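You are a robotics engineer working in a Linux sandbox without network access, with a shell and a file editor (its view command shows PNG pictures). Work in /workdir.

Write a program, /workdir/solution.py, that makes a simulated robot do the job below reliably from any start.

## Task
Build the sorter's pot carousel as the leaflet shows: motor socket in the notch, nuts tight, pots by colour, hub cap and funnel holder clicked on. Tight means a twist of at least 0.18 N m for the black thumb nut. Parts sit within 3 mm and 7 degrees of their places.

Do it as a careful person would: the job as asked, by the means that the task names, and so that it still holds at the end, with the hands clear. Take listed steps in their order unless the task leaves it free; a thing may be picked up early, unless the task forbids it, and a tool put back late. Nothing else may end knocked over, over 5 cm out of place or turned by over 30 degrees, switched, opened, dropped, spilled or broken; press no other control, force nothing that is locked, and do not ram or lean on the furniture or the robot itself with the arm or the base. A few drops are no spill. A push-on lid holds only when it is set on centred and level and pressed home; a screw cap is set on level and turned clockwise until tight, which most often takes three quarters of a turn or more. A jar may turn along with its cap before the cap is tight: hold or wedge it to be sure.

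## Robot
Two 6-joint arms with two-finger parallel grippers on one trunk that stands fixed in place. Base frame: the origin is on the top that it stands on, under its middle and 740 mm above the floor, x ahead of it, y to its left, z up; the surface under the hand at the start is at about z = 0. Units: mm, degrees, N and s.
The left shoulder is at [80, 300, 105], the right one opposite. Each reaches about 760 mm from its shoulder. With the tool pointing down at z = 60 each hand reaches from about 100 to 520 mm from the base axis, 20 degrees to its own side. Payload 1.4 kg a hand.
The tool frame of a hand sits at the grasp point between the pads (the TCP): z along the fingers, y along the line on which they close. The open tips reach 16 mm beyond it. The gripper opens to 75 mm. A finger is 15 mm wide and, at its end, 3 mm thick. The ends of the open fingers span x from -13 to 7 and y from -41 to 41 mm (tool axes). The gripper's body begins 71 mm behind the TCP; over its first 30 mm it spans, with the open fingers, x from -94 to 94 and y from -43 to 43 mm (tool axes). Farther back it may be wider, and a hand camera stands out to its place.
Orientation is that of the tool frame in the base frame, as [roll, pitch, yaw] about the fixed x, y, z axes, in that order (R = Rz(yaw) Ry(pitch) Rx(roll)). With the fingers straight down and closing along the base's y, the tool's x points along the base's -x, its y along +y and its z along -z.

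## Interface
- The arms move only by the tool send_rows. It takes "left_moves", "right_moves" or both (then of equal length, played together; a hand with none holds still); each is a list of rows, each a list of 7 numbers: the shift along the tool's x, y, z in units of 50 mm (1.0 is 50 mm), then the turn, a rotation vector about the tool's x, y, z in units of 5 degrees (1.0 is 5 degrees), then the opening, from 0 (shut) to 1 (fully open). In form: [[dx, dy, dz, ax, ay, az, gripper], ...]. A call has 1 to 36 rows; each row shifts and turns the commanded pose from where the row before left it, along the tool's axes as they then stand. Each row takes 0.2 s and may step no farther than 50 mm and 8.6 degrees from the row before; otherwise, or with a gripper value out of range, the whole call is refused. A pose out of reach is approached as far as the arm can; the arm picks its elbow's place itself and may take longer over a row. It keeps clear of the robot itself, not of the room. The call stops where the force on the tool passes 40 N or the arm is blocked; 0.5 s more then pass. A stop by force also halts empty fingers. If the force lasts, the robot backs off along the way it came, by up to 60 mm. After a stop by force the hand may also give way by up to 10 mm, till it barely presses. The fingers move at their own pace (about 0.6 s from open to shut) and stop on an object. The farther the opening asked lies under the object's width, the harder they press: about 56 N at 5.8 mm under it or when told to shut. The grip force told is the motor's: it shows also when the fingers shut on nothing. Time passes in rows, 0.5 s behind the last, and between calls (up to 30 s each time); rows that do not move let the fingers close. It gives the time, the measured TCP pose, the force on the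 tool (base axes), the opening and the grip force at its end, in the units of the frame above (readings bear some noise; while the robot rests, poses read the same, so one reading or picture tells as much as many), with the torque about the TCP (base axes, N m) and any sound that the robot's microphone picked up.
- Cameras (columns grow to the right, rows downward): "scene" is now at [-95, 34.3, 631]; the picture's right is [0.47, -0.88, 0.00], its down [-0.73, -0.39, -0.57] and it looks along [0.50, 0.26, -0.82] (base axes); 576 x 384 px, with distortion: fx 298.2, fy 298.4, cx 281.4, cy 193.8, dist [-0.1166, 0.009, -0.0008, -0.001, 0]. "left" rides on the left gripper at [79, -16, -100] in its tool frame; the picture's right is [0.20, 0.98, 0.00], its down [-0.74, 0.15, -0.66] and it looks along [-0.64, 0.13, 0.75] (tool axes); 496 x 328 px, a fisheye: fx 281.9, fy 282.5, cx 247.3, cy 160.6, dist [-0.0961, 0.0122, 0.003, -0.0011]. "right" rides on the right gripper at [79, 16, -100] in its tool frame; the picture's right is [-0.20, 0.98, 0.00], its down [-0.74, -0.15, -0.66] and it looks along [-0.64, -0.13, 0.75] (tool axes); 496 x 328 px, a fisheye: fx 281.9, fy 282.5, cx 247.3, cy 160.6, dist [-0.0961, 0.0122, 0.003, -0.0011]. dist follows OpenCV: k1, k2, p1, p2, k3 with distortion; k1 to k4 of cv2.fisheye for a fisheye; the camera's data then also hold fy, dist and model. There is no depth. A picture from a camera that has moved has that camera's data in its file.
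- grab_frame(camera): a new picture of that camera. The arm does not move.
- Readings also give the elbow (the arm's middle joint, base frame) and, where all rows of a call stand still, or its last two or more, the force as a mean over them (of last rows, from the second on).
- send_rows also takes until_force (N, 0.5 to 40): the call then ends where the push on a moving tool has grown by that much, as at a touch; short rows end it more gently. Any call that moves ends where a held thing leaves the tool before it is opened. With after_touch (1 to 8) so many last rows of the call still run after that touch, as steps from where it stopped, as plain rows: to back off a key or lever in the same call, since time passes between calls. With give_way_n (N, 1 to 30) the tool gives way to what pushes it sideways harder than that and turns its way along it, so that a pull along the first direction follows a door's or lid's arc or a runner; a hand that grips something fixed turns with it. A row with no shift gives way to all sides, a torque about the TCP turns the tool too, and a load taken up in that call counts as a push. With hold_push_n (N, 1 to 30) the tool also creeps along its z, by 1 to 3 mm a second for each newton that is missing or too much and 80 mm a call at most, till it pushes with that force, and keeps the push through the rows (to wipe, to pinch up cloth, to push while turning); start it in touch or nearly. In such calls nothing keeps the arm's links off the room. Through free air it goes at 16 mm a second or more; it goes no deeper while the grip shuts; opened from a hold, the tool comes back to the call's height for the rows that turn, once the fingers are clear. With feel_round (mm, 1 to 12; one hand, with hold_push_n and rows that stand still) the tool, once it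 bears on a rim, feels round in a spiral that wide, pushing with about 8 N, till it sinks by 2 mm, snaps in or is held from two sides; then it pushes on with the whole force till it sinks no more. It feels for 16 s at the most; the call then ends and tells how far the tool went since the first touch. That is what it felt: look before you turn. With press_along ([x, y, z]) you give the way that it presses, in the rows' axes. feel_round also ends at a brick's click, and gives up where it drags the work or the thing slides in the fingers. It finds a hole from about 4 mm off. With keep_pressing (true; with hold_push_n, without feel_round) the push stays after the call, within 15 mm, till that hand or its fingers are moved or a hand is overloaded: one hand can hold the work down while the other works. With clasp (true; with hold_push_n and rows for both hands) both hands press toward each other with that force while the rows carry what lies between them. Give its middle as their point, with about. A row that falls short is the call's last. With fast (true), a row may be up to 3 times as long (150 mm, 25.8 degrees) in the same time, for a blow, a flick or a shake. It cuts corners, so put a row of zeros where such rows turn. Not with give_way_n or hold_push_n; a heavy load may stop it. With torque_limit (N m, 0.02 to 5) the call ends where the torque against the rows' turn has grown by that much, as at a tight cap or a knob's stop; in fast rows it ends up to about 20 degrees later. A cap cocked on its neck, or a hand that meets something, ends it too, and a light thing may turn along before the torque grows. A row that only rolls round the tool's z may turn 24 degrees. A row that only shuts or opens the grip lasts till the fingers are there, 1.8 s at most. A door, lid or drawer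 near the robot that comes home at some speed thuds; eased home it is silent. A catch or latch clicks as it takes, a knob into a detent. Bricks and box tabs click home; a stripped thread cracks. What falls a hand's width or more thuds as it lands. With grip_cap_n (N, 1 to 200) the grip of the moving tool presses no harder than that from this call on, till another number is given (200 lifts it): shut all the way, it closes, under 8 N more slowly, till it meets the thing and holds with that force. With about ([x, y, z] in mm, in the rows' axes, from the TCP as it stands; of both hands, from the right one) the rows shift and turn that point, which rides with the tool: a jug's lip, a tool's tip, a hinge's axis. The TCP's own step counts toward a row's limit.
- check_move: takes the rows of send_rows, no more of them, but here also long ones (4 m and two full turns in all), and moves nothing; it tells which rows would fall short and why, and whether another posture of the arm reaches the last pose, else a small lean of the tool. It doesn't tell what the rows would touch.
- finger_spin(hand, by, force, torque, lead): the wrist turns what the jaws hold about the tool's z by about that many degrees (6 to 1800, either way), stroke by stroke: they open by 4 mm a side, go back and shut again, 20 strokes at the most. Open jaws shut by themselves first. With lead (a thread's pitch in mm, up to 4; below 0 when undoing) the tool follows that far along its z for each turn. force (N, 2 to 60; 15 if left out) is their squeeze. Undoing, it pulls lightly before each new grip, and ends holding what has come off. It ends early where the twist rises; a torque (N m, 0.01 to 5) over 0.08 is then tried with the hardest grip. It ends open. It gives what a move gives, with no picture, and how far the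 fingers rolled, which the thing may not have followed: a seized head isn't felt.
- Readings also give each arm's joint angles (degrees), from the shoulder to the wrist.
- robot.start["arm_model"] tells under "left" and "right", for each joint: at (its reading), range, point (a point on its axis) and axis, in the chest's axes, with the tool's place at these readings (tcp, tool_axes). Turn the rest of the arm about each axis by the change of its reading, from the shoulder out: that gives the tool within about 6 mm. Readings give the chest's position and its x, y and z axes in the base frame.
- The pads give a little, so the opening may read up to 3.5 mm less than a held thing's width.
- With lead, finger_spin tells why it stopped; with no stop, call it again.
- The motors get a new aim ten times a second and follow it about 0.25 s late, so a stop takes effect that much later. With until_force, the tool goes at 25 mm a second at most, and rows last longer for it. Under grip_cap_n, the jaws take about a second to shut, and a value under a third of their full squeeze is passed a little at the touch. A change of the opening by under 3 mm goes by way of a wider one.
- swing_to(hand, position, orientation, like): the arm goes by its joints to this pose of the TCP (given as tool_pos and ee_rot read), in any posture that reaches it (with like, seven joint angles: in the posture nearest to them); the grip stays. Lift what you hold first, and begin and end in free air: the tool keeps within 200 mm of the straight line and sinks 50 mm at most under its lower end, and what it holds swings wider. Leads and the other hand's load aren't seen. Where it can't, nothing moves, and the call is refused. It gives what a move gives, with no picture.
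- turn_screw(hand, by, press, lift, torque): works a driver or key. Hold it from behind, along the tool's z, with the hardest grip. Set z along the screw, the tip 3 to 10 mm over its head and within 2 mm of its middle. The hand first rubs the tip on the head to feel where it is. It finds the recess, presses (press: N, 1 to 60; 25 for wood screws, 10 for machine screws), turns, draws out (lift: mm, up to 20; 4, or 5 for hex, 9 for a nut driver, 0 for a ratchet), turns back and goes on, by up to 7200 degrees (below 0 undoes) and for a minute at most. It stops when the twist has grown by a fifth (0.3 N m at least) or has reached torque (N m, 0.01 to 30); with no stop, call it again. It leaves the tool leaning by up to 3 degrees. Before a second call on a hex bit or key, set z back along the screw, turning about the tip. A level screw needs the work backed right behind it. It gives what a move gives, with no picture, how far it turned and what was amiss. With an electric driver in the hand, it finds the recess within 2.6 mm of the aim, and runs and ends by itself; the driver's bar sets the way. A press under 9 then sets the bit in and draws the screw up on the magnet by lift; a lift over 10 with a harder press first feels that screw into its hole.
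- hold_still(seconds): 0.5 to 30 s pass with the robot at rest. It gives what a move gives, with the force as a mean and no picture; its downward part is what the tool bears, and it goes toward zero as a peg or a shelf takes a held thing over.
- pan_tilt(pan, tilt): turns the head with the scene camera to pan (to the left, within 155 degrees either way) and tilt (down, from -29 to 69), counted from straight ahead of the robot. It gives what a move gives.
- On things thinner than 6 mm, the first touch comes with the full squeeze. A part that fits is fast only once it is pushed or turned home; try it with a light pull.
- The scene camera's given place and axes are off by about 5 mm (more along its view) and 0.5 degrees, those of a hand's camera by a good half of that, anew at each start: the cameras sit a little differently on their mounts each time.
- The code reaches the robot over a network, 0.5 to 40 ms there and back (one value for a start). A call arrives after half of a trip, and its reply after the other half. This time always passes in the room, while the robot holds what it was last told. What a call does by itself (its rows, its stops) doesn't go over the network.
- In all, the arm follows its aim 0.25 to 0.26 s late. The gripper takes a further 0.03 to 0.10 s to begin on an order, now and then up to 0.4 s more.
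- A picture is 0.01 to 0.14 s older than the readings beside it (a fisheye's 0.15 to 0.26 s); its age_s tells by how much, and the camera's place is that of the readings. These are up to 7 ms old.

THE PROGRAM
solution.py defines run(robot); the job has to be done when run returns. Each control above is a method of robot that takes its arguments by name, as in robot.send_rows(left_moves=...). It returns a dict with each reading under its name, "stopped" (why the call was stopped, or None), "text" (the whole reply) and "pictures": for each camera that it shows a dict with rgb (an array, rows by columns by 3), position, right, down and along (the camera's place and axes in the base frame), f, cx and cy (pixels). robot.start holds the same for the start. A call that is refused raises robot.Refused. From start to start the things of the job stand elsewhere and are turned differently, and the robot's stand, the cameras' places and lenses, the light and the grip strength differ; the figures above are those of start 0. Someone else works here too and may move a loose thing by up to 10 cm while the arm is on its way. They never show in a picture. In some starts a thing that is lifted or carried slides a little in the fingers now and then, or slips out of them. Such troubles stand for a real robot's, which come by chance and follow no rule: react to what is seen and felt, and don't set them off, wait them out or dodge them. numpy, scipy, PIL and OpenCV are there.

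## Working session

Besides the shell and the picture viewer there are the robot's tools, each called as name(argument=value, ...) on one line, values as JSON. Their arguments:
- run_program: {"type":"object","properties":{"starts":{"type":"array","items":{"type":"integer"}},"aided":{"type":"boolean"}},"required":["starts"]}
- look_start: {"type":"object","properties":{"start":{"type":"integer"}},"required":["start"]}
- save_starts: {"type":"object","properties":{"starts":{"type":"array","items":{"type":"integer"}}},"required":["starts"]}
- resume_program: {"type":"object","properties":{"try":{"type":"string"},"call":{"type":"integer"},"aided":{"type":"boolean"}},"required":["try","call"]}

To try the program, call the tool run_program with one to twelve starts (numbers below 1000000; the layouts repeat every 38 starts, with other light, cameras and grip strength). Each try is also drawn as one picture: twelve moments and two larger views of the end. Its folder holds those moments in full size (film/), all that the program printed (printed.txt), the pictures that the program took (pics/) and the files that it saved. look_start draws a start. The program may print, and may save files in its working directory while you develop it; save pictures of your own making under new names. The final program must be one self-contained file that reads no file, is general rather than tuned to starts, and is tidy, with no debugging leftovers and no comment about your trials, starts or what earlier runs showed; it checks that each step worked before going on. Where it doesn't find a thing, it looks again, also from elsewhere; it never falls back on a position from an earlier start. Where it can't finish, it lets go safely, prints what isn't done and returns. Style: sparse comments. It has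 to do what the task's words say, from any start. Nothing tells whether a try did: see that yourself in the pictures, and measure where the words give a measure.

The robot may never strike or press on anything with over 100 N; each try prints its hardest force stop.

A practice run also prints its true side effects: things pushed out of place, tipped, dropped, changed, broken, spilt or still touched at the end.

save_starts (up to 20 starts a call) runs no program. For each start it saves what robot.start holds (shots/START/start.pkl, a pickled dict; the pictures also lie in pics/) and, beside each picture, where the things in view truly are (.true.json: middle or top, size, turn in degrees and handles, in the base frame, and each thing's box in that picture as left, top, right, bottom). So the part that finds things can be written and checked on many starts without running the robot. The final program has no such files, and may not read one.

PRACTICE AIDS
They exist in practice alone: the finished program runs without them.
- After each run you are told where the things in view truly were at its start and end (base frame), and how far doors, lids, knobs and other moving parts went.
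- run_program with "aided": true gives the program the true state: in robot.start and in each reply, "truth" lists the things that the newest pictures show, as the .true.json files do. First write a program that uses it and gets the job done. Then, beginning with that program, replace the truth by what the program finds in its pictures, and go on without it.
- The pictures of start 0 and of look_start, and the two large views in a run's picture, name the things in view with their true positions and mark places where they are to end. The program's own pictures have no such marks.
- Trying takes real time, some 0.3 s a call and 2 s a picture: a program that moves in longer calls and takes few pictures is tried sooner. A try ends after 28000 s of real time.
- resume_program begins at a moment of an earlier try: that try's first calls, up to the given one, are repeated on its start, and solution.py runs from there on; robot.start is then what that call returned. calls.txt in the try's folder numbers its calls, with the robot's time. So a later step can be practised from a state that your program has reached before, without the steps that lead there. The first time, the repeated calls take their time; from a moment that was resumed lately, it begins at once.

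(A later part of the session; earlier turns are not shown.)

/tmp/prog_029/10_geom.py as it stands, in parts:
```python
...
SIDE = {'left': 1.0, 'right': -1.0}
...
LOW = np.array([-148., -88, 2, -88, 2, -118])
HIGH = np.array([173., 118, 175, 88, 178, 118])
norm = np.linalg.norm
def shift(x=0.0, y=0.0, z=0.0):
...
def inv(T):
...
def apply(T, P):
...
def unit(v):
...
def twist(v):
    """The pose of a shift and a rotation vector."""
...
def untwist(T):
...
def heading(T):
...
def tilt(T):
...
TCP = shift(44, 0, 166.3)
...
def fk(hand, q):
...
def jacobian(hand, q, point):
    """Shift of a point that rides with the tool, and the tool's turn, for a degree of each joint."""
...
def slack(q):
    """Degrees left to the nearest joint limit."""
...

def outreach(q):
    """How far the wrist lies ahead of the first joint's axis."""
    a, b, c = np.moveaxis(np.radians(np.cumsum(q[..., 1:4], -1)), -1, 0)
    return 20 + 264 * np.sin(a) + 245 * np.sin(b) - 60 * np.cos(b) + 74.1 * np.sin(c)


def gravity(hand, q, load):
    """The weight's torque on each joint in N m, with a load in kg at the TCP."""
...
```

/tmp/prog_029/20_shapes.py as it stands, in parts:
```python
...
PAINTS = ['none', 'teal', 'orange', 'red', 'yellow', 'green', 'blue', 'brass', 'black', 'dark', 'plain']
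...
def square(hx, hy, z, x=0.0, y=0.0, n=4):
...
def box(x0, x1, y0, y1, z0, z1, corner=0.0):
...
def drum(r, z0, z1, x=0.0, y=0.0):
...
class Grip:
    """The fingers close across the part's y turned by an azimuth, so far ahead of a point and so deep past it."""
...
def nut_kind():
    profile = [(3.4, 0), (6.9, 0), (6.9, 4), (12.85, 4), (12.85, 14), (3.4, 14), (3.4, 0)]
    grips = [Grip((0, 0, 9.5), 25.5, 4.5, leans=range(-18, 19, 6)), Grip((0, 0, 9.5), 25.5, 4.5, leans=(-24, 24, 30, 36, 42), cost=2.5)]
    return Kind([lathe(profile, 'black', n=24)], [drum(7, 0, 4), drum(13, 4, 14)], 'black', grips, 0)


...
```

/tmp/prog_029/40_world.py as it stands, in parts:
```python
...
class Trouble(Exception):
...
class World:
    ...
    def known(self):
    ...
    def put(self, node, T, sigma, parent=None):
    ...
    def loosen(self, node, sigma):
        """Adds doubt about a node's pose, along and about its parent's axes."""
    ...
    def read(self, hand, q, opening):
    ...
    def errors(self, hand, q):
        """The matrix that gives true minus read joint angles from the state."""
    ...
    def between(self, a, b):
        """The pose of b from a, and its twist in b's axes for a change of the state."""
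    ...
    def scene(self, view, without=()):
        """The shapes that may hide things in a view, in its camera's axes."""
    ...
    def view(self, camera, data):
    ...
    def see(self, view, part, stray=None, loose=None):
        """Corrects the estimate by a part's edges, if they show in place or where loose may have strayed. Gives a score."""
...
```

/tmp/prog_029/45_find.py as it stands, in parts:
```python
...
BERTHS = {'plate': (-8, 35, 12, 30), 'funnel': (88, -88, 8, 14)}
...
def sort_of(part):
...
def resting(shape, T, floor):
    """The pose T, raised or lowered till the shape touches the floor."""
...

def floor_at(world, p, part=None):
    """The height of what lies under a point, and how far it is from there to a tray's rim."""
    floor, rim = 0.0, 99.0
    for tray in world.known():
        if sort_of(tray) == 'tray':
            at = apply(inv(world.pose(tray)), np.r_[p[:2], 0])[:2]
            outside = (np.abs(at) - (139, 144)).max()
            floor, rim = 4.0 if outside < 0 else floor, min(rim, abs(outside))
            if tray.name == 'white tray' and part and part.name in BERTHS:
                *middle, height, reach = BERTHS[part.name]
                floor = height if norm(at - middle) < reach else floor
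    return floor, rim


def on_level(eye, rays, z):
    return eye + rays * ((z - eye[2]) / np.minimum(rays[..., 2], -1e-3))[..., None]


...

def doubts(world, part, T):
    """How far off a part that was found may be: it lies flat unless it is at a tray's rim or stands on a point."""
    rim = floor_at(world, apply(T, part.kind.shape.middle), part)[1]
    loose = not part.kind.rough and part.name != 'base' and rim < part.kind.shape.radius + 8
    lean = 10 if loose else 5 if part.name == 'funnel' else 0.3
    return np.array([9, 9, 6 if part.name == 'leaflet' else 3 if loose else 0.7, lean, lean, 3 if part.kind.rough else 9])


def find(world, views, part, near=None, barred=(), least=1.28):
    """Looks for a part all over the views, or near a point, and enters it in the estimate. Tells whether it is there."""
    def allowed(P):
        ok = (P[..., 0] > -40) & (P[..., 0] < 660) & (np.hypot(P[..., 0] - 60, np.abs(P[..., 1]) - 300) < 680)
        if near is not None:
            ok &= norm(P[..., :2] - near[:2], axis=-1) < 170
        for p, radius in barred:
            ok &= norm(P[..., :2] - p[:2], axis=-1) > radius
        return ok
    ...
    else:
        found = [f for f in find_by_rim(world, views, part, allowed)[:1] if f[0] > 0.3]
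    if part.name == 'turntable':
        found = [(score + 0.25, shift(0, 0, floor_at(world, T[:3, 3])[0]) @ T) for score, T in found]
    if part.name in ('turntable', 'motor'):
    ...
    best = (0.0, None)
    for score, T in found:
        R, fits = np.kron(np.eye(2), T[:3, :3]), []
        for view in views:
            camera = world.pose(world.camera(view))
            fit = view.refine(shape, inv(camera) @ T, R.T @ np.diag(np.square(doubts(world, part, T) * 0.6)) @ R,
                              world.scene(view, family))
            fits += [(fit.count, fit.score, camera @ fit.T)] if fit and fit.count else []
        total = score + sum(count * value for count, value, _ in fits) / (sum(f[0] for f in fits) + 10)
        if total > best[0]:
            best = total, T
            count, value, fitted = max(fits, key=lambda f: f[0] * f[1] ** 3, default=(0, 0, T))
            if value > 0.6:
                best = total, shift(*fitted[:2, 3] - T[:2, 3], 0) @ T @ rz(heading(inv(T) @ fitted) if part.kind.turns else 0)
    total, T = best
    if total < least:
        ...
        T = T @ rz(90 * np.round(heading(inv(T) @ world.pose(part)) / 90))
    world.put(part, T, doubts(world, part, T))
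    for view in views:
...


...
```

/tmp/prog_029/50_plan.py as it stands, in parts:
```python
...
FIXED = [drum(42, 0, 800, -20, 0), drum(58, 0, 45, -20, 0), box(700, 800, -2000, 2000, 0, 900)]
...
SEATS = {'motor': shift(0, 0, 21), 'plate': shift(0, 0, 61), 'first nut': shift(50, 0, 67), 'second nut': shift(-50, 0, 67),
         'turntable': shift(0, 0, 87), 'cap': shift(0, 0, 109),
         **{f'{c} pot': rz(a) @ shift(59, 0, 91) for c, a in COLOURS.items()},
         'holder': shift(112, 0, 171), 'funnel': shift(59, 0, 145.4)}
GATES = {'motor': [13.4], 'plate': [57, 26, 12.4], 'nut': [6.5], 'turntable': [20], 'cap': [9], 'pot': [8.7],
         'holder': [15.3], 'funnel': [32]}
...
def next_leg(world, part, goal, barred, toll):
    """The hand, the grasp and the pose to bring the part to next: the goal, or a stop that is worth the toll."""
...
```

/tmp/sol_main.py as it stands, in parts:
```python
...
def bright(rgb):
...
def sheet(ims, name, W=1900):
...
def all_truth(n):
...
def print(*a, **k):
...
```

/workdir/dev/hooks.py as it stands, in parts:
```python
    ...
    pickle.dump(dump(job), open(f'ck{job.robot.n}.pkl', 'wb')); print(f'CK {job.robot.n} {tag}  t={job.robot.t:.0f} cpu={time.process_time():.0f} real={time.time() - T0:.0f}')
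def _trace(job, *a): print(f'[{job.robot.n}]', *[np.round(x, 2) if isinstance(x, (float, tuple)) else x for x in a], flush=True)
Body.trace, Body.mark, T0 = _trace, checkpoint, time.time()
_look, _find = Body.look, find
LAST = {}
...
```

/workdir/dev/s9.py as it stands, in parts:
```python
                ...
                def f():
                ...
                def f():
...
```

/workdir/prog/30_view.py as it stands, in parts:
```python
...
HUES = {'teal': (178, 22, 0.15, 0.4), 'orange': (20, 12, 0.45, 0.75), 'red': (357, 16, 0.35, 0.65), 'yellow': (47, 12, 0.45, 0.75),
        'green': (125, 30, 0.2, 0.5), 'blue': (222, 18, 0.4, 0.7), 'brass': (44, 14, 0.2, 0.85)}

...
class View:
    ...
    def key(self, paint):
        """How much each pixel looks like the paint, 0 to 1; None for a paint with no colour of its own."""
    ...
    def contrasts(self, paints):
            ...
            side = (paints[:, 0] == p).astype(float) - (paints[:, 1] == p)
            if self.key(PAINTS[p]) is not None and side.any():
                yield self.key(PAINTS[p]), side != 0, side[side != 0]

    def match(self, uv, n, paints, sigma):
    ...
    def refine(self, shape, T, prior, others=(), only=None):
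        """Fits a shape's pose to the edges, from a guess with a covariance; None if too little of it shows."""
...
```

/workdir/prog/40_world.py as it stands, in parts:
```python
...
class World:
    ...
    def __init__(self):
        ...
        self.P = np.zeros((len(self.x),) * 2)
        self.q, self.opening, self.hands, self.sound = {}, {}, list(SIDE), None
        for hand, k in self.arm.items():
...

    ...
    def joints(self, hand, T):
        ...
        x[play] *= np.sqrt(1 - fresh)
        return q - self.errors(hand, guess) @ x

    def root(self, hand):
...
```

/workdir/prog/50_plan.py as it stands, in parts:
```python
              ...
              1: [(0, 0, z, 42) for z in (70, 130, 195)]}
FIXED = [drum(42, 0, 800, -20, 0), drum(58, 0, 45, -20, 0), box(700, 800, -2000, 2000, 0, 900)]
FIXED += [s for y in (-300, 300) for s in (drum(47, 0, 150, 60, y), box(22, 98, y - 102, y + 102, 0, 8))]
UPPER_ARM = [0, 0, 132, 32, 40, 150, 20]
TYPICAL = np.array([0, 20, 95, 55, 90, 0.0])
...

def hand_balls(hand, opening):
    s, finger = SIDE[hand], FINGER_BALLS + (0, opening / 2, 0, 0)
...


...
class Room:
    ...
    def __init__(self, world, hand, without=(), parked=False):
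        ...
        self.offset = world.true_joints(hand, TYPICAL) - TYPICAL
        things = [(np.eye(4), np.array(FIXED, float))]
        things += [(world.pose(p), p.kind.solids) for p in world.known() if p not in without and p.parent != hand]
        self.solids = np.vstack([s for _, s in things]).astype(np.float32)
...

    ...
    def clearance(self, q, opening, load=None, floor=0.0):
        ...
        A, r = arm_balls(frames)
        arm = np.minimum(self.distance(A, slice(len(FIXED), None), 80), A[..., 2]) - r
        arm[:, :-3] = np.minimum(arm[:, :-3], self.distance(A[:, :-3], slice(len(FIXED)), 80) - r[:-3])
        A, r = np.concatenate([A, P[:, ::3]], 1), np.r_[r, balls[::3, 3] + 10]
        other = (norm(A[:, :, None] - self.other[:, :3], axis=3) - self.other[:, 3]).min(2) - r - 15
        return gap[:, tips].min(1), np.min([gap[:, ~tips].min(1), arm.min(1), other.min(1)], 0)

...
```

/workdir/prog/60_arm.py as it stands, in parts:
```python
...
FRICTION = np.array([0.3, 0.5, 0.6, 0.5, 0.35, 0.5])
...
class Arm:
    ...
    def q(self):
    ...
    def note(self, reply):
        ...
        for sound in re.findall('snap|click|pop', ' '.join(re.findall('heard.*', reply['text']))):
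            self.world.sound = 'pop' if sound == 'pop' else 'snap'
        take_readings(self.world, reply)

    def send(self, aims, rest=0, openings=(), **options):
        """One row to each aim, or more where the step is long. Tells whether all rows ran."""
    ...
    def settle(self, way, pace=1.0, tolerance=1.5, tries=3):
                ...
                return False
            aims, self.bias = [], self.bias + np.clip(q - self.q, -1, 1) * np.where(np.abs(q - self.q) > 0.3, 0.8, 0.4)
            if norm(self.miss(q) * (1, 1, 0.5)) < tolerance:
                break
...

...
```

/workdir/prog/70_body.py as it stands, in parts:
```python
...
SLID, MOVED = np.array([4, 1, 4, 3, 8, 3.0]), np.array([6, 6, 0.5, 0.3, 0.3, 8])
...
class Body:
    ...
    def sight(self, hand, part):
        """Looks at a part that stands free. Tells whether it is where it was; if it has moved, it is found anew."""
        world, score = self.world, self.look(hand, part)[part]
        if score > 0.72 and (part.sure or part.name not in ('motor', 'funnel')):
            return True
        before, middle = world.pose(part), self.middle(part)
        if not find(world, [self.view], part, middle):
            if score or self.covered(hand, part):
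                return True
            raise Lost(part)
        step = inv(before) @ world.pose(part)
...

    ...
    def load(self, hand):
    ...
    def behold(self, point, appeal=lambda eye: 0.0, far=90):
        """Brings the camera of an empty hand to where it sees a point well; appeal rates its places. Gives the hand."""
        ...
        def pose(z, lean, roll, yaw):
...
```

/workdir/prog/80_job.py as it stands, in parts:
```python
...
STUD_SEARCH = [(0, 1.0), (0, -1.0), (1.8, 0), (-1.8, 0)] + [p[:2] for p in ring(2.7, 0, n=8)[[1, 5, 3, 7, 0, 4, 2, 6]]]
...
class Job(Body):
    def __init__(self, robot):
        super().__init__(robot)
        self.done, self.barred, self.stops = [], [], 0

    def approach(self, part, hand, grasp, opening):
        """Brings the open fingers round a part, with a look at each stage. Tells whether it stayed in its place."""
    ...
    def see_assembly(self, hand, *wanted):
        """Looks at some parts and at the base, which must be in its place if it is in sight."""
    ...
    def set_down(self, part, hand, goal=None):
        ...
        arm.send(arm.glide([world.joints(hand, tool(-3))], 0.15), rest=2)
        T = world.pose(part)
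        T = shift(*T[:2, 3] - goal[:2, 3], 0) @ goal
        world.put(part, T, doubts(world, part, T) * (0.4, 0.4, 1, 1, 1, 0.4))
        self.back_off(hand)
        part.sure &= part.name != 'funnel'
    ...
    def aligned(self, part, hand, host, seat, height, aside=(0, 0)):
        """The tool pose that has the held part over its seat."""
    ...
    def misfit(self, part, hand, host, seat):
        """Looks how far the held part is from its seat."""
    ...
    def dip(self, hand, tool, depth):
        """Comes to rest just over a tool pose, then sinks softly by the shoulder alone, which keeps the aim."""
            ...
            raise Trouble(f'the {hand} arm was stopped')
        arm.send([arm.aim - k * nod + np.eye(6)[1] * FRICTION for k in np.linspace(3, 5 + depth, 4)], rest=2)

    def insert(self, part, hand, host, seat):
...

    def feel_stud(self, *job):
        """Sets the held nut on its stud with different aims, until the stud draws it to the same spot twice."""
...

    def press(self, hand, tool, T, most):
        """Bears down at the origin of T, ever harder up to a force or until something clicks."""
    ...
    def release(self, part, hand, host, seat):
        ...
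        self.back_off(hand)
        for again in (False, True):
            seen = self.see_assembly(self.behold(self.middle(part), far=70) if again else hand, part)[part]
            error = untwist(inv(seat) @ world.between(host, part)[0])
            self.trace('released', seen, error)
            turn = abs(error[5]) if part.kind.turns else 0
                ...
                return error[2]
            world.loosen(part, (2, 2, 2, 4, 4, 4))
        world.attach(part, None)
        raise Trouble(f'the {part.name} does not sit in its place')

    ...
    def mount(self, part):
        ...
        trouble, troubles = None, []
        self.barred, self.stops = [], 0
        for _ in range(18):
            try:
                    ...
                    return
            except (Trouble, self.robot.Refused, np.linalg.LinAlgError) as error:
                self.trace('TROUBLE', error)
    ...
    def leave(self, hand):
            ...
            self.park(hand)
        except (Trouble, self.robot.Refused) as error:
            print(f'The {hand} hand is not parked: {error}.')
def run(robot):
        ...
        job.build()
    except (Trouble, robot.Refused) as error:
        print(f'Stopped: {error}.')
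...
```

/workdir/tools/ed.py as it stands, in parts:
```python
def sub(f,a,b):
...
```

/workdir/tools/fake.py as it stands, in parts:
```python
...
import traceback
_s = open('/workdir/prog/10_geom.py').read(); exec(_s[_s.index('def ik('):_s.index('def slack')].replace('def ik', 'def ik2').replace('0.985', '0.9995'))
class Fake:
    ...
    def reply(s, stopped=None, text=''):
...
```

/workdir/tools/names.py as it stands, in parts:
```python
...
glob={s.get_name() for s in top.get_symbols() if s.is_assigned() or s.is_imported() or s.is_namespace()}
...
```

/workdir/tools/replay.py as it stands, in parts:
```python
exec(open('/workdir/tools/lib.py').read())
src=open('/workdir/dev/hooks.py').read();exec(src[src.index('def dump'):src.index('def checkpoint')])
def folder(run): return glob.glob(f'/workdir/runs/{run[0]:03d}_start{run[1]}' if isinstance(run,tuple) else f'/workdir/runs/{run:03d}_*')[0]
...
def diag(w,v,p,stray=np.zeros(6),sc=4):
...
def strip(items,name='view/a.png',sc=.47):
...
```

```bash
cd /workdir; export OMP_NUM_THREADS=1; cat > /tmp/t.py <<'E'
exec(open('/workdir/tools/rp.py').read())
strip([((29,87),[481,483,488,546,553,555,557,575,595,605,627,650])],sc=.4)
for n in (478,481,483,488,543,546,553,555,557,573,575,595,609,627):
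    w,v,d=load((29,87),n); a=d['state']['arms']['left']; print(n,'q',w.q['left'].round(0),'aim-q',(a[0]-w.q['left']).round(1),'bias',a[1].round(1),w.pose('left')[:3,3].round())
print(w.pose(w.parts['base'])[:3,3],heading(w.pose(w.parts['base'])))
E
python3 /tmp/t.py
```

```text
478 q [ 38.  51.  50.  67.  71. -51.] aim-q [ 0.1 -0.7 -0.1  0.2 -0.1 -0.1] bias [ 0.1 -0.6  0.6 -0.2 -0.1 -0.1] [436. -37.  44.]
481 q [ 8. 23. 48. 84. 94.  7.] aim-q [-0.4 -0.9  0.4  0.5  0.   0.1] bias [ 0.1 -0.6  0.6 -0.2 -0.1 -0.1] [455. 248. 255.]
483 q [ 7. 32. 39. 84. 92.  6.] aim-q [ 0.  -0.4  0.5 -0.4 -0.2 -0.3] bias [ 0.1 -0.5  0.6 -0.2 -0.1 -0.2] [491. 247. 235.]
488 q [ 7. 30. 46. 88. 92.  6.] aim-q [-0.1  1.5  0.3 -0.  -0.3 -0.4] bias [-0.  -0.4  0.3  2.2 -0.2 -0.3] [460. 251. 210.]
543 q [ 7. 31. 44. 88. 92.  6.] aim-q [-0.1  2.6 -0.7  0.1 -0.4 -0.3] bias [ 0.   0.8 -1.4 28.6 -0.3 -0.2] [466. 248. 211.]
546 q [-23.  27.  83.  84.  84. -24.] aim-q [-0.3  1.1 -0.7  0.6 -0.4 -1. ] bias [ 0.   0.8 -1.4 28.6 -0.3 -0.2] [329. 419.  83.]
553 q [-23.  33.  79.  87.  86. -24.] aim-q [-0.1  1.1 -1.4  0.7  0.1 -0.7] bias [ 0.1  0.5 -1.  26.2  0.  -0.3] [334. 424.  70.]
555 q [-27. -10. 121.  76.  78. -34.] aim-q [-0.4  0.5 -0.4  0.2 -0.3 -1. ] bias [ 0.1  0.5 -1.  26.2  0.  -0.3] [209. 368.  98.]
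557 q [-27.  -5. 128.  64.  77. -34.] aim-q [-0.3  0.5 -0.7  0.7  0.1 -0.6] bias [-0.3  0.5 -0.9 25.4  0.1 -0.4] [218. 367.  47.]
573 q [-28.  -6. 120.  70.  75. -36.] aim-q [ 0.1 -0.2 -0.8  0.1 -0.1 -0.2] bias [ 0.   1.8  0.3 18.2 -1.9 -1.8] [238. 379.  86.]
575 q [-27.  -3. 129.  57.  75. -35.] aim-q [ 0.   0.7 -0.8  0.3  0.1 -0.4] bias [ 0.   1.  -0.5 17.4 -1.1 -1. ] [241. 375.  34.]
595 q [-37. -15. 143.  32.  64. -41.] aim-q [-0.1  0.9 -0.7  0.1 -0.2 -0.5] bias [-0.3  0.9 -0.8  9.4  1.1 -2.3] [272. 407.  26.]
609 q [-28.  -5. 133.  44.  83. -16.] aim-q [-0.1  0.4  0.4 -1.3  0.2 -0.1] bias [ 0.5  2.5  0.8  6.2 -0.5 -0.4] [261. 400.  22.]
627 q [-33.  -4. 133.  43.  92. -24.] aim-q [ 0.2  2.4  1.9 -6.7 -2.3  0.9] bias [-0.4  4.1  3.  -1.8  5.9 -2.9] [243. 447.  22.]
[336.19 249.45  -0.61] 1.0614037330338402
```

```bash
cd /workdir; tools/stat 29 'pot' 'gate|released|TEXT' | cut -c1-900 | sed 's/gate 8.7 //g; s/\[0 0\] //g' | grep -E '^(83|102|105|93) '; echo; sed -n '/CK .* funnel/,/CK .* end/p' runs/029_start94/log.txt | cut -c1-150 | sed 's/  */ /g' | head -20; grep -B12 -A16 'red pot is not' runs/029_start96/log.txt | cut -c1-170 | sed 's/  */ /g'
```

```text
102 [551] [ 0.25 -0.36 3.87 -0.83 0.27 0.13] [554] released 0.8 [-0.62 -0.85 1.88 1.07 -0.43 0.04] [579] [ 0.92 0.67 6.44 -0.12 0.61 0.08] [584] [-1.28 1. 4.94 -0.6 1.18 0.42] [587] released 0.66 [-1.43 0.33 1.4 -0.91 2.49 0.51] [609] [ 0.77 1.01 5.45 -0.3 0.46 -0.05] [612] released 0.75 [0.84 0.51 0.46 1.46 2.06 0.02] [632] [-0.81 -0.26 3.21 0.28 0.88 0.12] [635] released 0.71 [ 0.04 -0.01 1.74 2.16 0.52 0.32]
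105 [400] [-0.15 -0.75 4.81 -0.12 0.64 0.3 ] [403] released 0.68 [-0.22 -0.1 2.21 1.09 0.26 0.16] [421] [-0.14 -0.42 5.11 -0.53 0.63 0.24] [424] released 0.65 [-0.68 -0.81 2.15 0.17 -0.55 -0.06] [443] [-1.65 -0.77 4.2 -0.34 0.89 0.21] [446] released 0.73 [-1.03 -0.73 2.97 -1.69 0.78 0.46] [469] [-0.26 0.1 2.72 0.33 1.54 0.43] [472] released 0.76 [-0.31 0.07 2.32 0.51 -0.27 0.13]
83 [392] [-0.05 -0.97 3.74 -0.82 -1.64 0.16] [395] released 0.82 [-0.05 0.35 3.9 -0.8 -0.57 -0.01] [416] [ 0.8 -0.39 3.86 -1.24 0.51 -0.49] [419] released 0.78 [ 0.81 -0.63 3.22 -0.15 0.42 -0.9 ] [436] [ 0.08 -0.79 6.01 -0.51 0.16 -0.07] [439] released 0.82 [-0.79 -0.88 3.48 0.7 -0.79 -0.05] [458] [-0.1 0.32 2.65 -1.02 0.76 0.36] [461] released 0.72 [-1.13 0.07 1.48 -0.56 2.11 0.19]
93 [374] [-0.76 -0.53 2.18 -1.45 1.36 -0.14] [377] released 0.82 [-0.19 -0.73 2.23 0.37 -0.2 -1. ] [401] [-0.35 -0.95 2.74 -0.87 1.92 -0.03] [404] released 0.79 [-0.6 -1. 1.96 0.65 0.24 -0.26] [423] [-0.55 -0.35 3.96 -0.31 1.3 0.15] [426] released 0.65 [-1.06 -0.54 1.38 0.63 2.44 0.09] [445] [ 0.49 -0.38 3.56 -1.1 0.54 -0.18] [448] released 0.68 [-0.55 -0.69 1.02 -0.65 1.64 0.26]

CK 490 funnel t=1047 cpu=128 real=1723
 look 492 r FUNNEL 0.00
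 find funnel right [ 426. -301. 27.] yaw 144 tilt 179
[492] leg funnel right True
 look 494 r FUNNEL 0.86
 look 496 r FUNNEL 0.91
 look 498 r FUNNEL 0.93
[498] round 1.12
[499] gripped 46.1 48
 look 501 r FUNNEL 0.89
 look 504 r FUNNEL 0.82
 settle miss [-0.8 -1.6 -1.9] [-0. -0.1 0.1 0.5 -0.2 0.1]
 look 509 r FUNNEL 0.00
 find funnel right False
[509] TROUBLE the funnel is not where it was
 look 511 r 
 find funnel right False
 find funnel scene [274. 253. 24.] yaw 52 tilt 58
 look 521 l base 0.95, FUNNEL 0.97
 find funnel left [275. 252. 22.] yaw 51 tilt 62
[464] gate 8.7 [0 0] [ 0.19 -0.58 6.94 -0. 0.1 -0.21]
 look 469 l BASE 0.82, TURNTA 0.84, YELLOW 0.76, greenp 0.75
[469] gate 8.7 [0.97 0. ] [ 0.14 -0.07 4.38 0.32 0.59 -0.11]
 look 472 l BASE 0.78, turnta 0.85, YELLOW 0.75, greenp 0.75, cap 0.82
[472] released 0.75 [ 0.24 -0.63 0.88 1.39 0.45 -0.27]
CK 472 red pot t=1057 cpu=118 real=1658
[472] leg red pot right False
 look 476 r REDPOT 0.00
 find red pot right [158. 195. 18.] yaw 0 tilt 0
 settle miss [-0.7 1.5 5.1] [ 0.1 0. -1.1 0.7 0. -0. ]
 look 478 r REDPOT 0.00
 find red pot right False
[478] TROUBLE the red pot is not where it was
 look 482 r 
 find red pot right [160. 198. 18.] yaw 0 tilt 0
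[482] leg red pot right False
 look 484 r REDPOT 0.00
 find red pot right [159. 195. 18.] yaw 0 tilt 0
 settle miss [-1.1 1.7 -0.8] [ 0.2 0.5 -0.6 0.2 0.1 0.3]
 look 486 r REDPOT 0.00
 find red pot right [160. 197. 18.] yaw 0 tilt 0
 TEXT 487 send_rows right hand out of reach, approached as far as the arm can: row 3 (row 3: the arm would meet the other arm; short by 8.0 mm and 1.0 degrees)
 settle miss [-2.5 0.3 2.6] [ 0.3 -0.6 0.6 -0.3 0.2 0.4]
[487] TROUBLE the right arm was stopped
[491] leg red pot right False
 look 495 r REDPOT 0.00
 find red pot right [160. 197. 18.] yaw 0 tilt 0
 settle miss [-0.6 -1.6 -2.7] [ 0. 0. 0.5 -0. 0. 0.1]
 look 497 r REDPOT 0.00
```

```bash
cd /workdir; export OMP_NUM_THREADS=1; cat > /tmp/t.py <<'E'
exec(open('/workdir/tools/rp.py').read())
ims=[]
for n in (478,484,486,497):
    w,v,d=load((29,96),n); p=w.parts['red pot']
    ims.append(diag(w,v,p,MOVED*.5,2))
    print(n,w.pose(p)[:3,3].round(1),tilt(w.pose(p)).round(1))
ims.append(bright(v.rgb)); ims.append(np.dstack([(v.key('red')*255).astype(np.uint8)]*3))
sheet(ims,'view/a.png',1500)
E
python3 /tmp/t.py
```

```text
red pot score 0.38 surprise 3.3 n 392 [-0.94 -0.88  0.33 -0.61  0.39  0.85] {'red/red': (196, 0.41), 'none/red': (183, 0.33), 'red/plain': (14, 1.0)}
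478 [158.4 195.5   0. ] 0.0
red pot score 0.45 surprise 1.3 n 296 [-0.96 -3.31  0.72 -0.33  0.1   0.39] {'none/red': (153, 0.45), 'red/red': (162, 0.46)}
484 [160.1 197.7   0. ] 0.0
red pot score 0.36 surprise 2.1 n 409 [-1.65 -2.38  1.75 -0.17  0.13 -0.72] {'none/red': (206, 0.33), 'red/red': (204, 0.35)}
486 [159.  195.4   0. ] 0.0
red pot score 0.47 surprise 0.6 n 394 [-0.81 -1.46 -0.46 -0.32 -0.11 -0.53] {'red/red': (192, 0.32), 'none/red': (135, 0.35), 'red/plain': (68, 0.85)}
497 [160.1 196.7   0. ] 0.0
```

View /workdir/view/a.png

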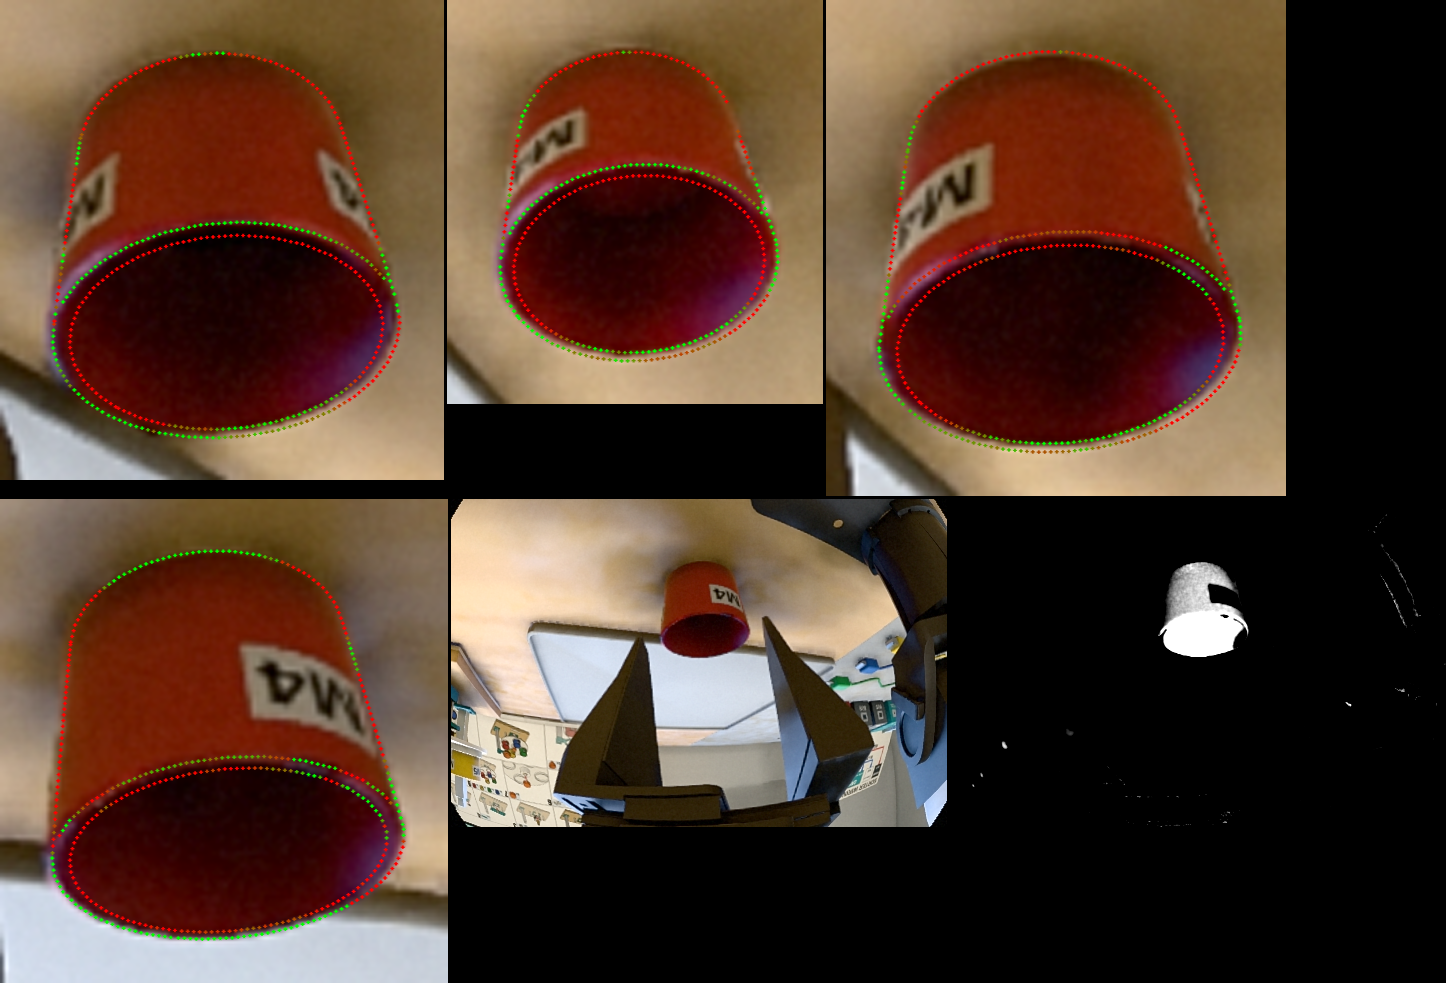

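```bash
cd /workdir; export OMP_NUM_THREADS=1 OPENBLAS_NUM_THREADS=1; python3 - <<'E'
exec(open('tools/ed.py').read())
# red edges
sub('prog/30_view.py',"""'green': (125, 30, 0.2, 0.5), 'blue': (222, 18, 0.4, 0.7), 'brass': (44, 14, 0.2, 0.85)}""",
"""'green': (125, 30, 0.2, 0.5), 'blue': (222, 18, 0.4, 0.7), 'brass': (44, 14, 0.2, 0.85), 'red edge': (354, 26, 0.35, 0.65)}""")
sub('prog/30_view.py',"""            if self.key(PAINTS[p]) is not None and side.any():
                yield self.key(PAINTS[p]), side != 0, side[side != 0]
""","""            key = self.key('red edge' if PAINTS[p] == 'red' else PAINTS[p])
            if key is not None and side.any():
                yield key, side != 0, side[side != 0]
""")
# joint limits
sub('prog/10_geom.py','''def outreach(q):''','''def within_range(hand, q, margin=1.5):
    """Joint angles off their limits that keep the TCP's place, and its turn as far as they can."""
    goal, weight = fk(hand, q), np.repeat([1, 0.1], 3)
    for _ in range(4 * int(slack(q) < margin)):
        q = np.clip(q, LOW + margin, HIGH - margin)
        now, free = fk(hand, q), np.minimum(q - LOW, HIGH - q) > margin + 0.01
        error = np.kron(np.eye(2), now[:3, :3]) @ untwist(inv(now) @ goal)
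        q = q + np.linalg.lstsq(jacobian(hand, q, now[:3, 3]) * free * weight[:, None], error * weight, rcond=1e-3)[0]
    return np.clip(q, LOW + margin, HIGH - margin)


def outreach(q):''')
sub('prog/40_world.py',"        return q - self.errors(hand, guess) @ x\n","        return within_range(hand, q - self.errors(hand, guess) @ x)\n")
sub('prog/60_arm.py',"""            aims, self.bias = [], self.bias + np.clip(q - self.q, -1, 1) * np.where(np.abs(q - self.q) > 0.3, 0.8, 0.4)
""","""            aims, lag = [], np.clip(q - self.q, -1, 1)
            self.bias = np.clip(self.bias + lag * np.where(np.abs(lag) > 0.3, 0.8, 0.4), -2, 2)
""")
# nuts
sub('prog/20_shapes.py',"(12.85, 4), (12.85, 14)","(12.7, 4), (12.7, 14)")
sub('prog/80_job.py',"""        arm.send([arm.aim - k * nod + np.eye(6)[1] * FRICTION for k in np.linspace(3, 5 + depth, 4)], rest=2)
""","""        lead = np.eye(6)[1] * (0.15 + 0.08 * abs(gravity(hand, q, 0)[1]))
        arm.send([arm.aim - k * nod + lead for k in np.linspace(3, 5 + depth, 4)], rest=2)
""")
between('prog/80_job.py',"    def feel_stud(self","    def press(",'''    def feel_stud(self, nut, hand, base, seat):
        """Sets the held nut on its stud with different aims, until the stud draws it to the same spot twice."""
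        landings, centre, gate = [], np.zeros(2), GATES['nut'][0]
        for aside in STUD_SEARCH:
            aim = centre + aside
            self.dip(hand, self.aligned(nut, hand, base, seat, gate, aim), 7.5)
            spot = self.misfit(nut, hand, base, seat)[:3]
            self.trace('gate', gate, aim, spot, centre)
            if 1 < spot[2] < 8.5:
                # The height on the stud is known, so it tells the error along the line of sight.
                landings.append((aim, spot))
                eye = (inv(seat) @ self.world.between(base, self.world.cameras[hand])[0])[:3, 3]
                centre = eye[:2] / eye[2] * (np.median([other[2] for _, other in landings]) - 5.8)
                if norm(spot[:2] - centre) < 2 and any(norm(spot - other) < 0.55 and norm(aim - was) > 1.5 for was, other in landings):
                    return
        raise Trouble(f'the {nut.name} does not go on its stud')

''')
# keep-clear
sub('prog/40_world.py',"self.q, self.opening, self.hands, self.sound = {}, {}, list(SIDE), None","self.q, self.opening, self.hands, self.sound, self.berth = {}, {}, list(SIDE), None, 0")
sub('prog/50_plan.py',"""FIXED = [drum(42, 0, 800, -20, 0), drum(58, 0, 45, -20, 0), box(700, 800, -2000, 2000, 0, 900)]
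FIXED += [s for y in (-300, 300) for s in (drum(47, 0, 150, 60, y), box(22, 98, y - 102, y + 102, 0, 8))]
""","")
sub('prog/50_plan.py','''def hand_balls(hand, opening):''','''def fixed_solids(hand, berth):
    """The mast, the arms' feet and the wall; the robot gives its own parts a wide berth."""
    y = 300 * SIDE[hand]
    return [drum(54 + berth, 0, 800, -20, 0), drum(68 + berth, 0, 50, -20, 0), box(700, 800, -2000, 2000, 0, 900),
            drum(47 + berth / 2, 0, 150, 60, y), box(22, 98, y - 102, y + 102, 0, 8 + berth / 2),
            drum(62 + berth, 0, 150, 60, -y), box(12 - berth, 108 + berth, -y - 112 - berth, -y + 112 + berth, 0, 18 + berth)]


def hand_balls(hand, opening):''')
sub('prog/50_plan.py',"        things = [(np.eye(4), np.array(FIXED, float))]\n","        things = [(np.eye(4), np.array(fixed_solids(hand, world.berth), float))]\n        self.fixed = len(things[0][1])\n")
sub('prog/50_plan.py',"slice(len(FIXED), None)","slice(self.fixed, None)")
sub('prog/50_plan.py',"slice(len(FIXED)), 80)","slice(self.fixed), 80)")
sub('prog/50_plan.py',"- r - 15\n","- r - 15 - self.world.berth\n")
sub('prog/60_arm.py',"""            self.world.sound = 'pop' if sound == 'pop' else 'snap'
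""","""            self.world.sound = 'pop' if sound == 'pop' else 'snap'
        if 'would meet' in reply['text']:
            self.world.berth = min(self.world.berth + 8, 24)
""")
sub('prog/80_job.py',"        self.barred, self.stops = [], 0\n        for _","        self.barred, self.stops, self.world.berth = [], 0, 0\n        for _")
E
cat tools/fakeall; sed -n 1,200p tools/fake.py | head -130; grep -n "FIXED" -r prog dev tools | cut -c1-120
```

```text
#!/bin/bash
cd /workdir; export OMP_NUM_THREADS=1 OPENBLAS_NUM_THREADS=1
(timeout 560 python3 tools/fake.py 0-18 $1 > /tmp/f1.txt 2>&1 &  timeout 560 python3 tools/fake.py 19-37 $1 > /tmp/f2.txt 2>&1; wait)
cat /tmp/f1.txt /tmp/f2.txt | sed -E 's/(mot|pla|fir|sec|cap|blu|gre|yel|red|hol|fun|tur):R(;|$) ?//g' | grep -E "${2:-.}" | cut -c1-260
"""kinematic stand-in: python3 tools/fake.py 0-37 [seed] [v]"""
exec(open('/workdir/tools/lib.py').read())
import traceback
_s = open('/workdir/prog/10_geom.py').read(); exec(_s[_s.index('def ik('):_s.index('def slack')].replace('def ik', 'def ik2').replace('0.985', '0.9995'))
class Fake:
    class Refused(Exception): pass
    def __init__(s, n):
        s.start = pickle.load(open(f'/workdir/shots/{n % 38}/start.pkl', 'rb')); s.t = s.n = 0; s.notes = []
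        s.q = {h: np.delete(s.start[h + '_joint angles'], 2) for h in SIDE}; s.cmd = {h: fk(h, s.q[h]) for h in SIDE}; s.open = dict.fromkeys(SIDE, 75.)
    def reply(s, stopped=None, text=''):
        s.n += 1; r = dict(stopped=stopped, text=text)
        for h in SIDE: r.update({h + '_joint angles': np.insert(s.q[h], 2, 0), h + '_tool_pos': fk(h, s.q[h])[:3, 3], h + '_opening': s.open[h], h + '_ft_torque': 0})
        return r
    def width(s, h):
        w = s.job.world; T = w.pose(h)
        if w.held(h): return w.opening[h]
        best = [(norm(apply(inv(T) @ w.pose(p), g.point)[:2] * (.4, 1)) + max(abs(apply(inv(T) @ w.pose(p), g.point)[2] - 16 + g.depth) - 2, 0), g.width) for p in w.known() for g in p.kind.grips]
        d, width = min(best); return width - .8 if d < 15 else 0
    def send_rows(s, left_moves=None, right_moves=None, fast=False, torque_limit=None):
        h, rows = ('left', left_moves) if left_moves else ('right', right_moves); k = 3 if fast else 1; job = s.job; qs = []
        assert 1 <= len(rows) <= 36
        if any(norm(r[:3]) > k or norm(r[3:6]) * 5 > 8.6 * k for r in rows): s.notes.append('REFUSED'); raise s.Refused('step')
        s.t += .5 + .2 * len(rows)
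        for r in rows:
            T = s.cmd[h] @ twist(np.multiply(r[:6], (50, 50, 50, 5, 5, 5))); q = ik2(h, T)
            if slack(q) < 0: s.notes.append(f'short {q.round()} {traceback.extract_stack()[-3].name}'); return s.reply(text='short')
            s.cmd[h] = T; s.open[h] = r[6] * 75 if r[6] > .33 or r[6] * 75 > s.open[h] else max(r[6] * 75, s.width(h))
            s.q[h] = q - job.arms[h].sag(q); qs.append(s.q[h])
        caller = [f.name for f in traceback.extract_stack()]
        if 'travel' in caller or 'back_off' in caller:
            tips, rest = Room(job.world, h).clearance(np.array(qs), s.open[h], job.load(h) if 'travel' in caller else None)
            if rest.min() < -1.5 or tips.min() < -4: s.notes.append(f'graze {tips.min():.0f} {rest.min():.0f} row {np.argmin(np.minimum(tips, rest))}/{len(qs)} {job.now} {"<".join(c for c in caller[-3:-7:-1])}')
        if torque_limit and not fast and untwist(job.world.between(job.world.parts['base'], job.world.parts[job.now])[0])[2] < 67.05: return s.reply('torque')
        return s.reply()
    def swing_to(s, hand, position, like, orientation):
        q = np.delete(like, 2); s.cmd[hand] = fk(hand, q); s.q[hand] = q - s.job.arms[hand].sag(q); s.t += .8; return s.reply()
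def fake_look(job, hand, *wanted):
    job.view = type('V', (), dict(camera=hand))(); w = job.world; f = w.parts['funnel']
    if f.parent is None and 85 < tilt(w.pose(f)) < 125:
        T = w.pose(f); c = apply(T, np.array([0, 0, 23.])); yaw = np.degrees(np.arctan2(T[1, 2], T[0, 2]))
        w.put(f, resting(f.kind.shape, shift(*c) @ rz(yaw) @ ry(73.3) @ shift(0, 0, -23), floor_at(w, c)[0]), np.ones(6))
    return {p: .9 for p in w.known()}
def fake_survey(job):
    for name, T in job.truth.items(): job.world.put(job.world.parts[name], T, np.ones(6) * .01)
    w, rng = job.world, np.random.default_rng(1)
    for p in w.parts.values():
        while p.T is None:
            at = np.r_[rng.uniform(110, 330), w.pose(w.parts['plate'])[1, 3] + (rng.uniform(350, 600) if 'pot' in p.name or p.name == 'cap' else rng.uniform(-120, 80)), 14]
            if Room(w, 'left').distance(at[None, None], (Room(w, 'left').solids[:, 5] > 2.1))[0, 0] > 42 and floor_at(w, at)[1] > 28: w.put(p, shift(*at[:2], floor_at(w, at)[0]), np.ones(6) * .01)
    job.park(*SIDE)
    if 'left' in job.world.hands: job.travel('left', INWARD); job.park('left')
_release = Job.release
def release(job, part, hand, host, seat):
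    w = job.world; w.put(part, inv(w.pose(hand)) @ w.pose(host) @ seat, np.ones(6) * .01, hand); return _release(job, part, hand, host, seat)
Job.release = release
_press = Job.press
def fake_press(job, hand, *a): _press(job, hand, *a); job.world.sound = 'snap'
def fake_stud(job, *a): job.dip(a[1], job.aligned(*a, 6.5), 4)
Job.feel_stud = fake_stud
def label_votes(world, view, motor):
    eye = world.pose(world.cameras[view.camera])[:3, 3]; sides = -(world.pose(motor) @ rz(np.arange(4) * 90))[:, :3, 1]
    return ramp(unit(eye - world.pose(motor)[:3, 3] - (0, 0, 20)) @ sides.T, .15, .33) * (4, -4, -4, -4)
def find(*a, **k): return True
def tr(job, *a):
    if VERB: print('  ', *a)
    if a[0] == 'leg': job.robot.notes.append(a[1].replace(' ', '')[:3] + ':' + a[2][0].upper() + '+' * a[3]) if a[3] or a[2] != 'left' else None
    if a[0] == 'stroke': job.robot.notes.append(f'{a[1][0]}{a[2]:.0f}')
    if a[0] == 'TROUBLE': job.robot.notes.append(f'!{a[1]} [{">".join(f.name for f in traceback.extract_tb(a[1].__traceback__)[1:])}]')
Body.look, Body.survey, Body.trace, Job.press = fake_look, fake_survey, tr, fake_press
Body.mark = lambda job, name: setattr(job, 'now', name)
Body.snagged = lambda job, *a: False
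def make(n, seed=0):
    rng = np.random.default_rng(n * 100 + seed); r = Fake(n); job = r.job = Job(r); job.now = 'start'; job.truth = all_truth(n)
    for h, k in job.world.arm.items():
        job.world.x[k:k + 6] = rng.normal(0, OFFSETS) * (seed > 0); job.world.x[job.world.feet[h].at][:3] += rng.normal(0, (7, 6, 2)) * (seed > 0)
    job.world.P *= 1e-6
    return job
_path = Room.path
def path(room, start, goal, opening, load, margin):
    t = time.process_time(); r = _path(room, start, goal, opening, load, margin); g = room.clearance(np.array([start, goal]), opening, load)
    if r is None and margin < 10 or time.process_time() - t > 2.5: print('   PATH', room.hand, r and len(r), round(time.process_time() - t, 1), start.round(), goal.round(), room.tool(start)[:3, 3].round(), room.tool(goal)[:3, 3].round(), np.round(g).T.ravel(), load is not None)
    return r
Room.path = path
VERB = len(sys.argv) > 3
if __name__ == '__main__' and len(sys.argv) > 1:
    for n in ([k for a in sys.argv[1].split(',') for k in range(int(a.split('-')[0]), int(a.split('-')[-1]) + 1)]):
        job = make(n, int(sys.argv[2]) if len(sys.argv) > 2 else 0); t = time.process_time()
        try: job.build()
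        except Exception as e: job.robot.notes.append('CRASH ' + traceback.format_exc()[-400:])
        notes = [x for k, x in enumerate(job.robot.notes) if x not in job.robot.notes[:k] or len(x) < 9]
        print(n, len(job.done), f'{job.robot.t:.0f}s cpu {time.process_time() - t:.0f}', '; '.join(notes), flush=True)
```

```bash
cd /workdir; export OMP_NUM_THREADS=1 OPENBLAS_NUM_THREADS=1; python3 - <<'E'
exec(open('tools/ed.py').read())
between('prog/45_find.py','def floor_at(','def on_level(','''def floor_at(world, p, part=None):
    """The height of what lies under a point, and the way to that point from the nearest rim of a tray."""
    floor, away = 0.0, np.array([99.0, 0, 0])
    for tray in world.known():
        if sort_of(tray) == 'tray':
            T = world.pose(tray)
            at = apply(inv(T), np.r_[p[:2], 0])[:2]
            beyond = np.abs(at) - (139, 144)
            k = np.argmax(beyond)
            floor, away = 4.0 if beyond[k] < 0 else floor, min(away, T[:3, k] * np.sign(at[k]) * beyond[k], key=norm)
            if tray.name == 'white tray' and part and part.name in BERTHS:
                *middle, height, reach = BERTHS[part.name]
                floor = height if norm(at - middle) < reach else floor
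    return floor, away


''')
between('prog/45_find.py','def doubts(','def find(world','''def lie(world, part, T):
    """The likely pose of a part found at T, and its doubts: it lies flat, but may lean away from a tray's rim."""
    middle = apply(T, part.kind.shape.middle)
    floor, away = floor_at(world, middle, part)
    lean, rise = np.full(2, 5 if part.name == 'funnel' else 0.3), 6 if part.name == 'leaflet' else 0.7
    if sort_of(part) == 'nut' and norm(away) < 18:
        axis = np.cross((0, 0, 1), unit(away))
        lean, rise = 2 + np.abs(axis[:2]) * (5 if floor else 11), 1.3
        T = resting(part.kind.shape, twist(np.r_[middle, axis * (4 if floor else 16)]) @ shift(*-middle) @ T, floor)
    elif part.kind.grips and norm(away) < part.kind.shape.radius + 5:
        lean, rise = lean + 2.5, 2
    return T, np.array([9, 9, rise, *lean, 3 if part.kind.rough else 9])


''')
sub('prog/45_find.py',"""        R, fits = np.kron(np.eye(2), T[:3, :3]), []
""","""        guess, doubts = lie(world, part, T)
        R, fits = np.kron(np.eye(2), guess[:3, :3]), []
""")
sub('prog/45_find.py',"""            fit = view.refine(shape, inv(camera) @ T, R.T @ np.diag(np.square(doubts(world, part, T) * 0.6)) @ R,
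                              world.scene(view, family))
""","""            fit = view.refine(shape, inv(camera) @ guess, R.T @ np.diag(np.square(doubts * 0.6)) @ R, world.scene(view, family))
""")
sub('prog/45_find.py',"count, value, fitted = max(fits, key=lambda f: f[0] * f[1] ** 3, default=(0, 0, T))","count, value, fitted = max(fits, key=lambda f: f[0] * f[1] ** 3, default=(0, 0, guess))")
sub('prog/45_find.py',"best = total, shift(*fitted[:2, 3] - T[:2, 3], 0) @ T","best = total, shift(*fitted[:2, 3] - guess[:2, 3], 0) @ T")
sub('prog/45_find.py',"world.put(part, T, doubts(world, part, T))","world.put(part, *lie(world, part, T))")
sub('prog/80_job.py',"""        T = world.pose(part)
        T = shift(*T[:2, 3] - goal[:2, 3], 0) @ goal
        world.put(part, T, doubts(world, part, T) * (0.4, 0.4, 1, 1, 1, 0.4))
""","""        T, doubts = lie(world, part, shift(*world.pose(part)[:2, 3] - goal[:2, 3], 0) @ goal)
        world.put(part, T, doubts * (0.4, 0.4, 1, 1, 1, 0.4))
""")
sub('prog/20_shapes.py',"""    grips = [Grip((0, 0, 9.5), 25.5, 4.5, leans=range(-18, 19, 6)), Grip((0, 0, 9.5), 25.5, 4.5, leans=(-24, 24, 30, 36, 42), cost=2.5)]
""","""    grips = [Grip((0, 0, 9.5), 25.5, 4.5, leans=range(-18, 19, 6)),
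             Grip((0, 0, 9.5), 25.5, 4.5, leans=(-24, 24, 30, 36, 42), cost=2.5), Grip((0, 0, 11), 25.5, 2.5, cost=5)]
""")
sub('prog/70_body.py',"""        if score > 0.72 and (part.sure or part.name not in ('motor', 'funnel')):
            return True
        before, middle = world.pose(part), self.middle(part)
""","""        before, middle = world.pose(part), self.middle(part)
        on_carousel = apply(before, part.kind.shape.points)[:, 2].min() > 17
        if score > 0.72 and (part.sure or part.name not in ('motor', 'funnel')) or score and on_carousel:
            return True
""")
between('prog/80_job.py',"        for again in (False, True):","            error = untwist(inv(seat) @ world.between(host, part)[0])\n            self.trace('released'","""        eyes = []
        for _ in range(3):
            if eyes:
                hand = self.behold(self.middle(part), lambda eye: np.minimum(norm(eye[:, None] - eyes, axis=2).min(1) / 40, 4), 70)
            seen = self.see_assembly(hand, part)[part]
            eyes.append(world.pose(world.cameras[hand])[:3, 3])
""")
sub('prog/80_job.py',"""            world.loosen(part, (2, 2, 2, 4, 4, 4))
""","""            world.loosen(part, (2, 2, 2, 4, 4, 4))
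            world.loosen(world.parts['base'], (2, 2, 0.1, 0.1, 0.1, 2))
""")
sub('prog/80_job.py',"        self.done, self.barred, self.stops = [], [], 0\n","        self.done, self.barred, self.stops = [], [], 0\n        self.failures = (Trouble, robot.Refused, ValueError, IndexError, cv2.error)\n")
sub('prog/80_job.py',"except (Trouble, self.robot.Refused, np.linalg.LinAlgError) as error:","except self.failures as error:")
sub('prog/80_job.py',"except (Trouble, self.robot.Refused) as error:","except self.failures as error:")
sub('prog/80_job.py',"except (Trouble, robot.Refused) as error:","except job.failures as error:")
sub('tools/fake.py',"Body.snagged = lambda job, *a: False","Body.shake_off = lambda job, *a: False")
sub('dev/hooks.py',"def _trace(job, *a): print(","def _trace(job, *a):\n    if a[0] == 'TROUBLE' and not isinstance(a[1], Trouble): print(traceback.format_exc()[-600:])\n    print(")
E
grep -n "doubts" -r prog tools dev | grep -v "^prog/4" | cut -c1-140; cat dev/full.py; python3 tools/names.py; cat > /tmp/t.py <<'E'
exec(open('/workdir/tools/rp.py').read())
import re
tr=all_truth(9)
ns=sorted(int(re.findall(r'v(\d+)\.pkl',f)[0]) for f in glob.glob(folder((29,85))+'/v*.pkl'))
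print([n for n in ns if 205<n<235])
for name in ('first nut','second nut'):
    if name in tr: print(name, apply(tr[name],np.array([0,0,7.])).round(1), tr[name][:3,2].round(2))
for n in [n for n in ns if 221<n<235]:
    w,v,d=load((29,85),n); p=w.parts['second nut']
    ok=find(w,[v],p,apply(w.pose(p),p.kind.shape.middle)); T=w.pose(p)
    print(n,ok,apply(T,np.array([0,0,7.])).round(1),T[:3,2].round(2),w.see(v,p),floor_at(w,T[:3,3]))
    try:
        r=next_leg(w,p,w.pose(w.parts['base'])@SEATS[p.name],[],5); print(r[0],r[1].point,(w.pose(p)@r[2])[:3,2].round(2),r[3] is not None)
    except Trouble as e: print(e)
E
python3 /tmp/t.py
```

```text
prog/80_job.py:129:        T, doubts = lie(world, part, shift(*world.pose(part)[:2, 3] - goal[:2, 3], 0) @ goal)
prog/80_job.py:130:        world.put(part, T, doubts * (0.4, 0.4, 1, 1, 1, 0.4))
_run = run
def run(robot):
    try: _run(Spy(robot))
    except Exception: print(traceback.format_exc())
unused globals: ['all_truth', 'finger_shape', 'os', 'overlay', 'pot_kind', 'qfine', 'run', 'sheet', 'sys']
unused methods: []
stored, never read: ['home', 'tag']
unknown attrs: ['MORE', 'SIZE', 'mark', 'min', 'trace']
[213, 218, 225, 229]
first nut [201. -51.   9.] [0. 0. 1.]
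second nut [ 111. -187.    7.] [0. 0. 1.]
225 False [201.1 -52.6   4.9] [-0.14  0.31  0.94] 0.0 (0.0, array([-8.04,  0.01,  0.02]))
left [ 0.  0. 11.] [ 0.13 -0.21 -0.97] False
229 True [198.7 -50.2   8.6] [-0.28  0.    0.96] 0.0 (0.0, array([-9.47,  0.01,  0.02]))
left [0.  0.  9.5] [ 0.28 -0.   -0.96] False
```

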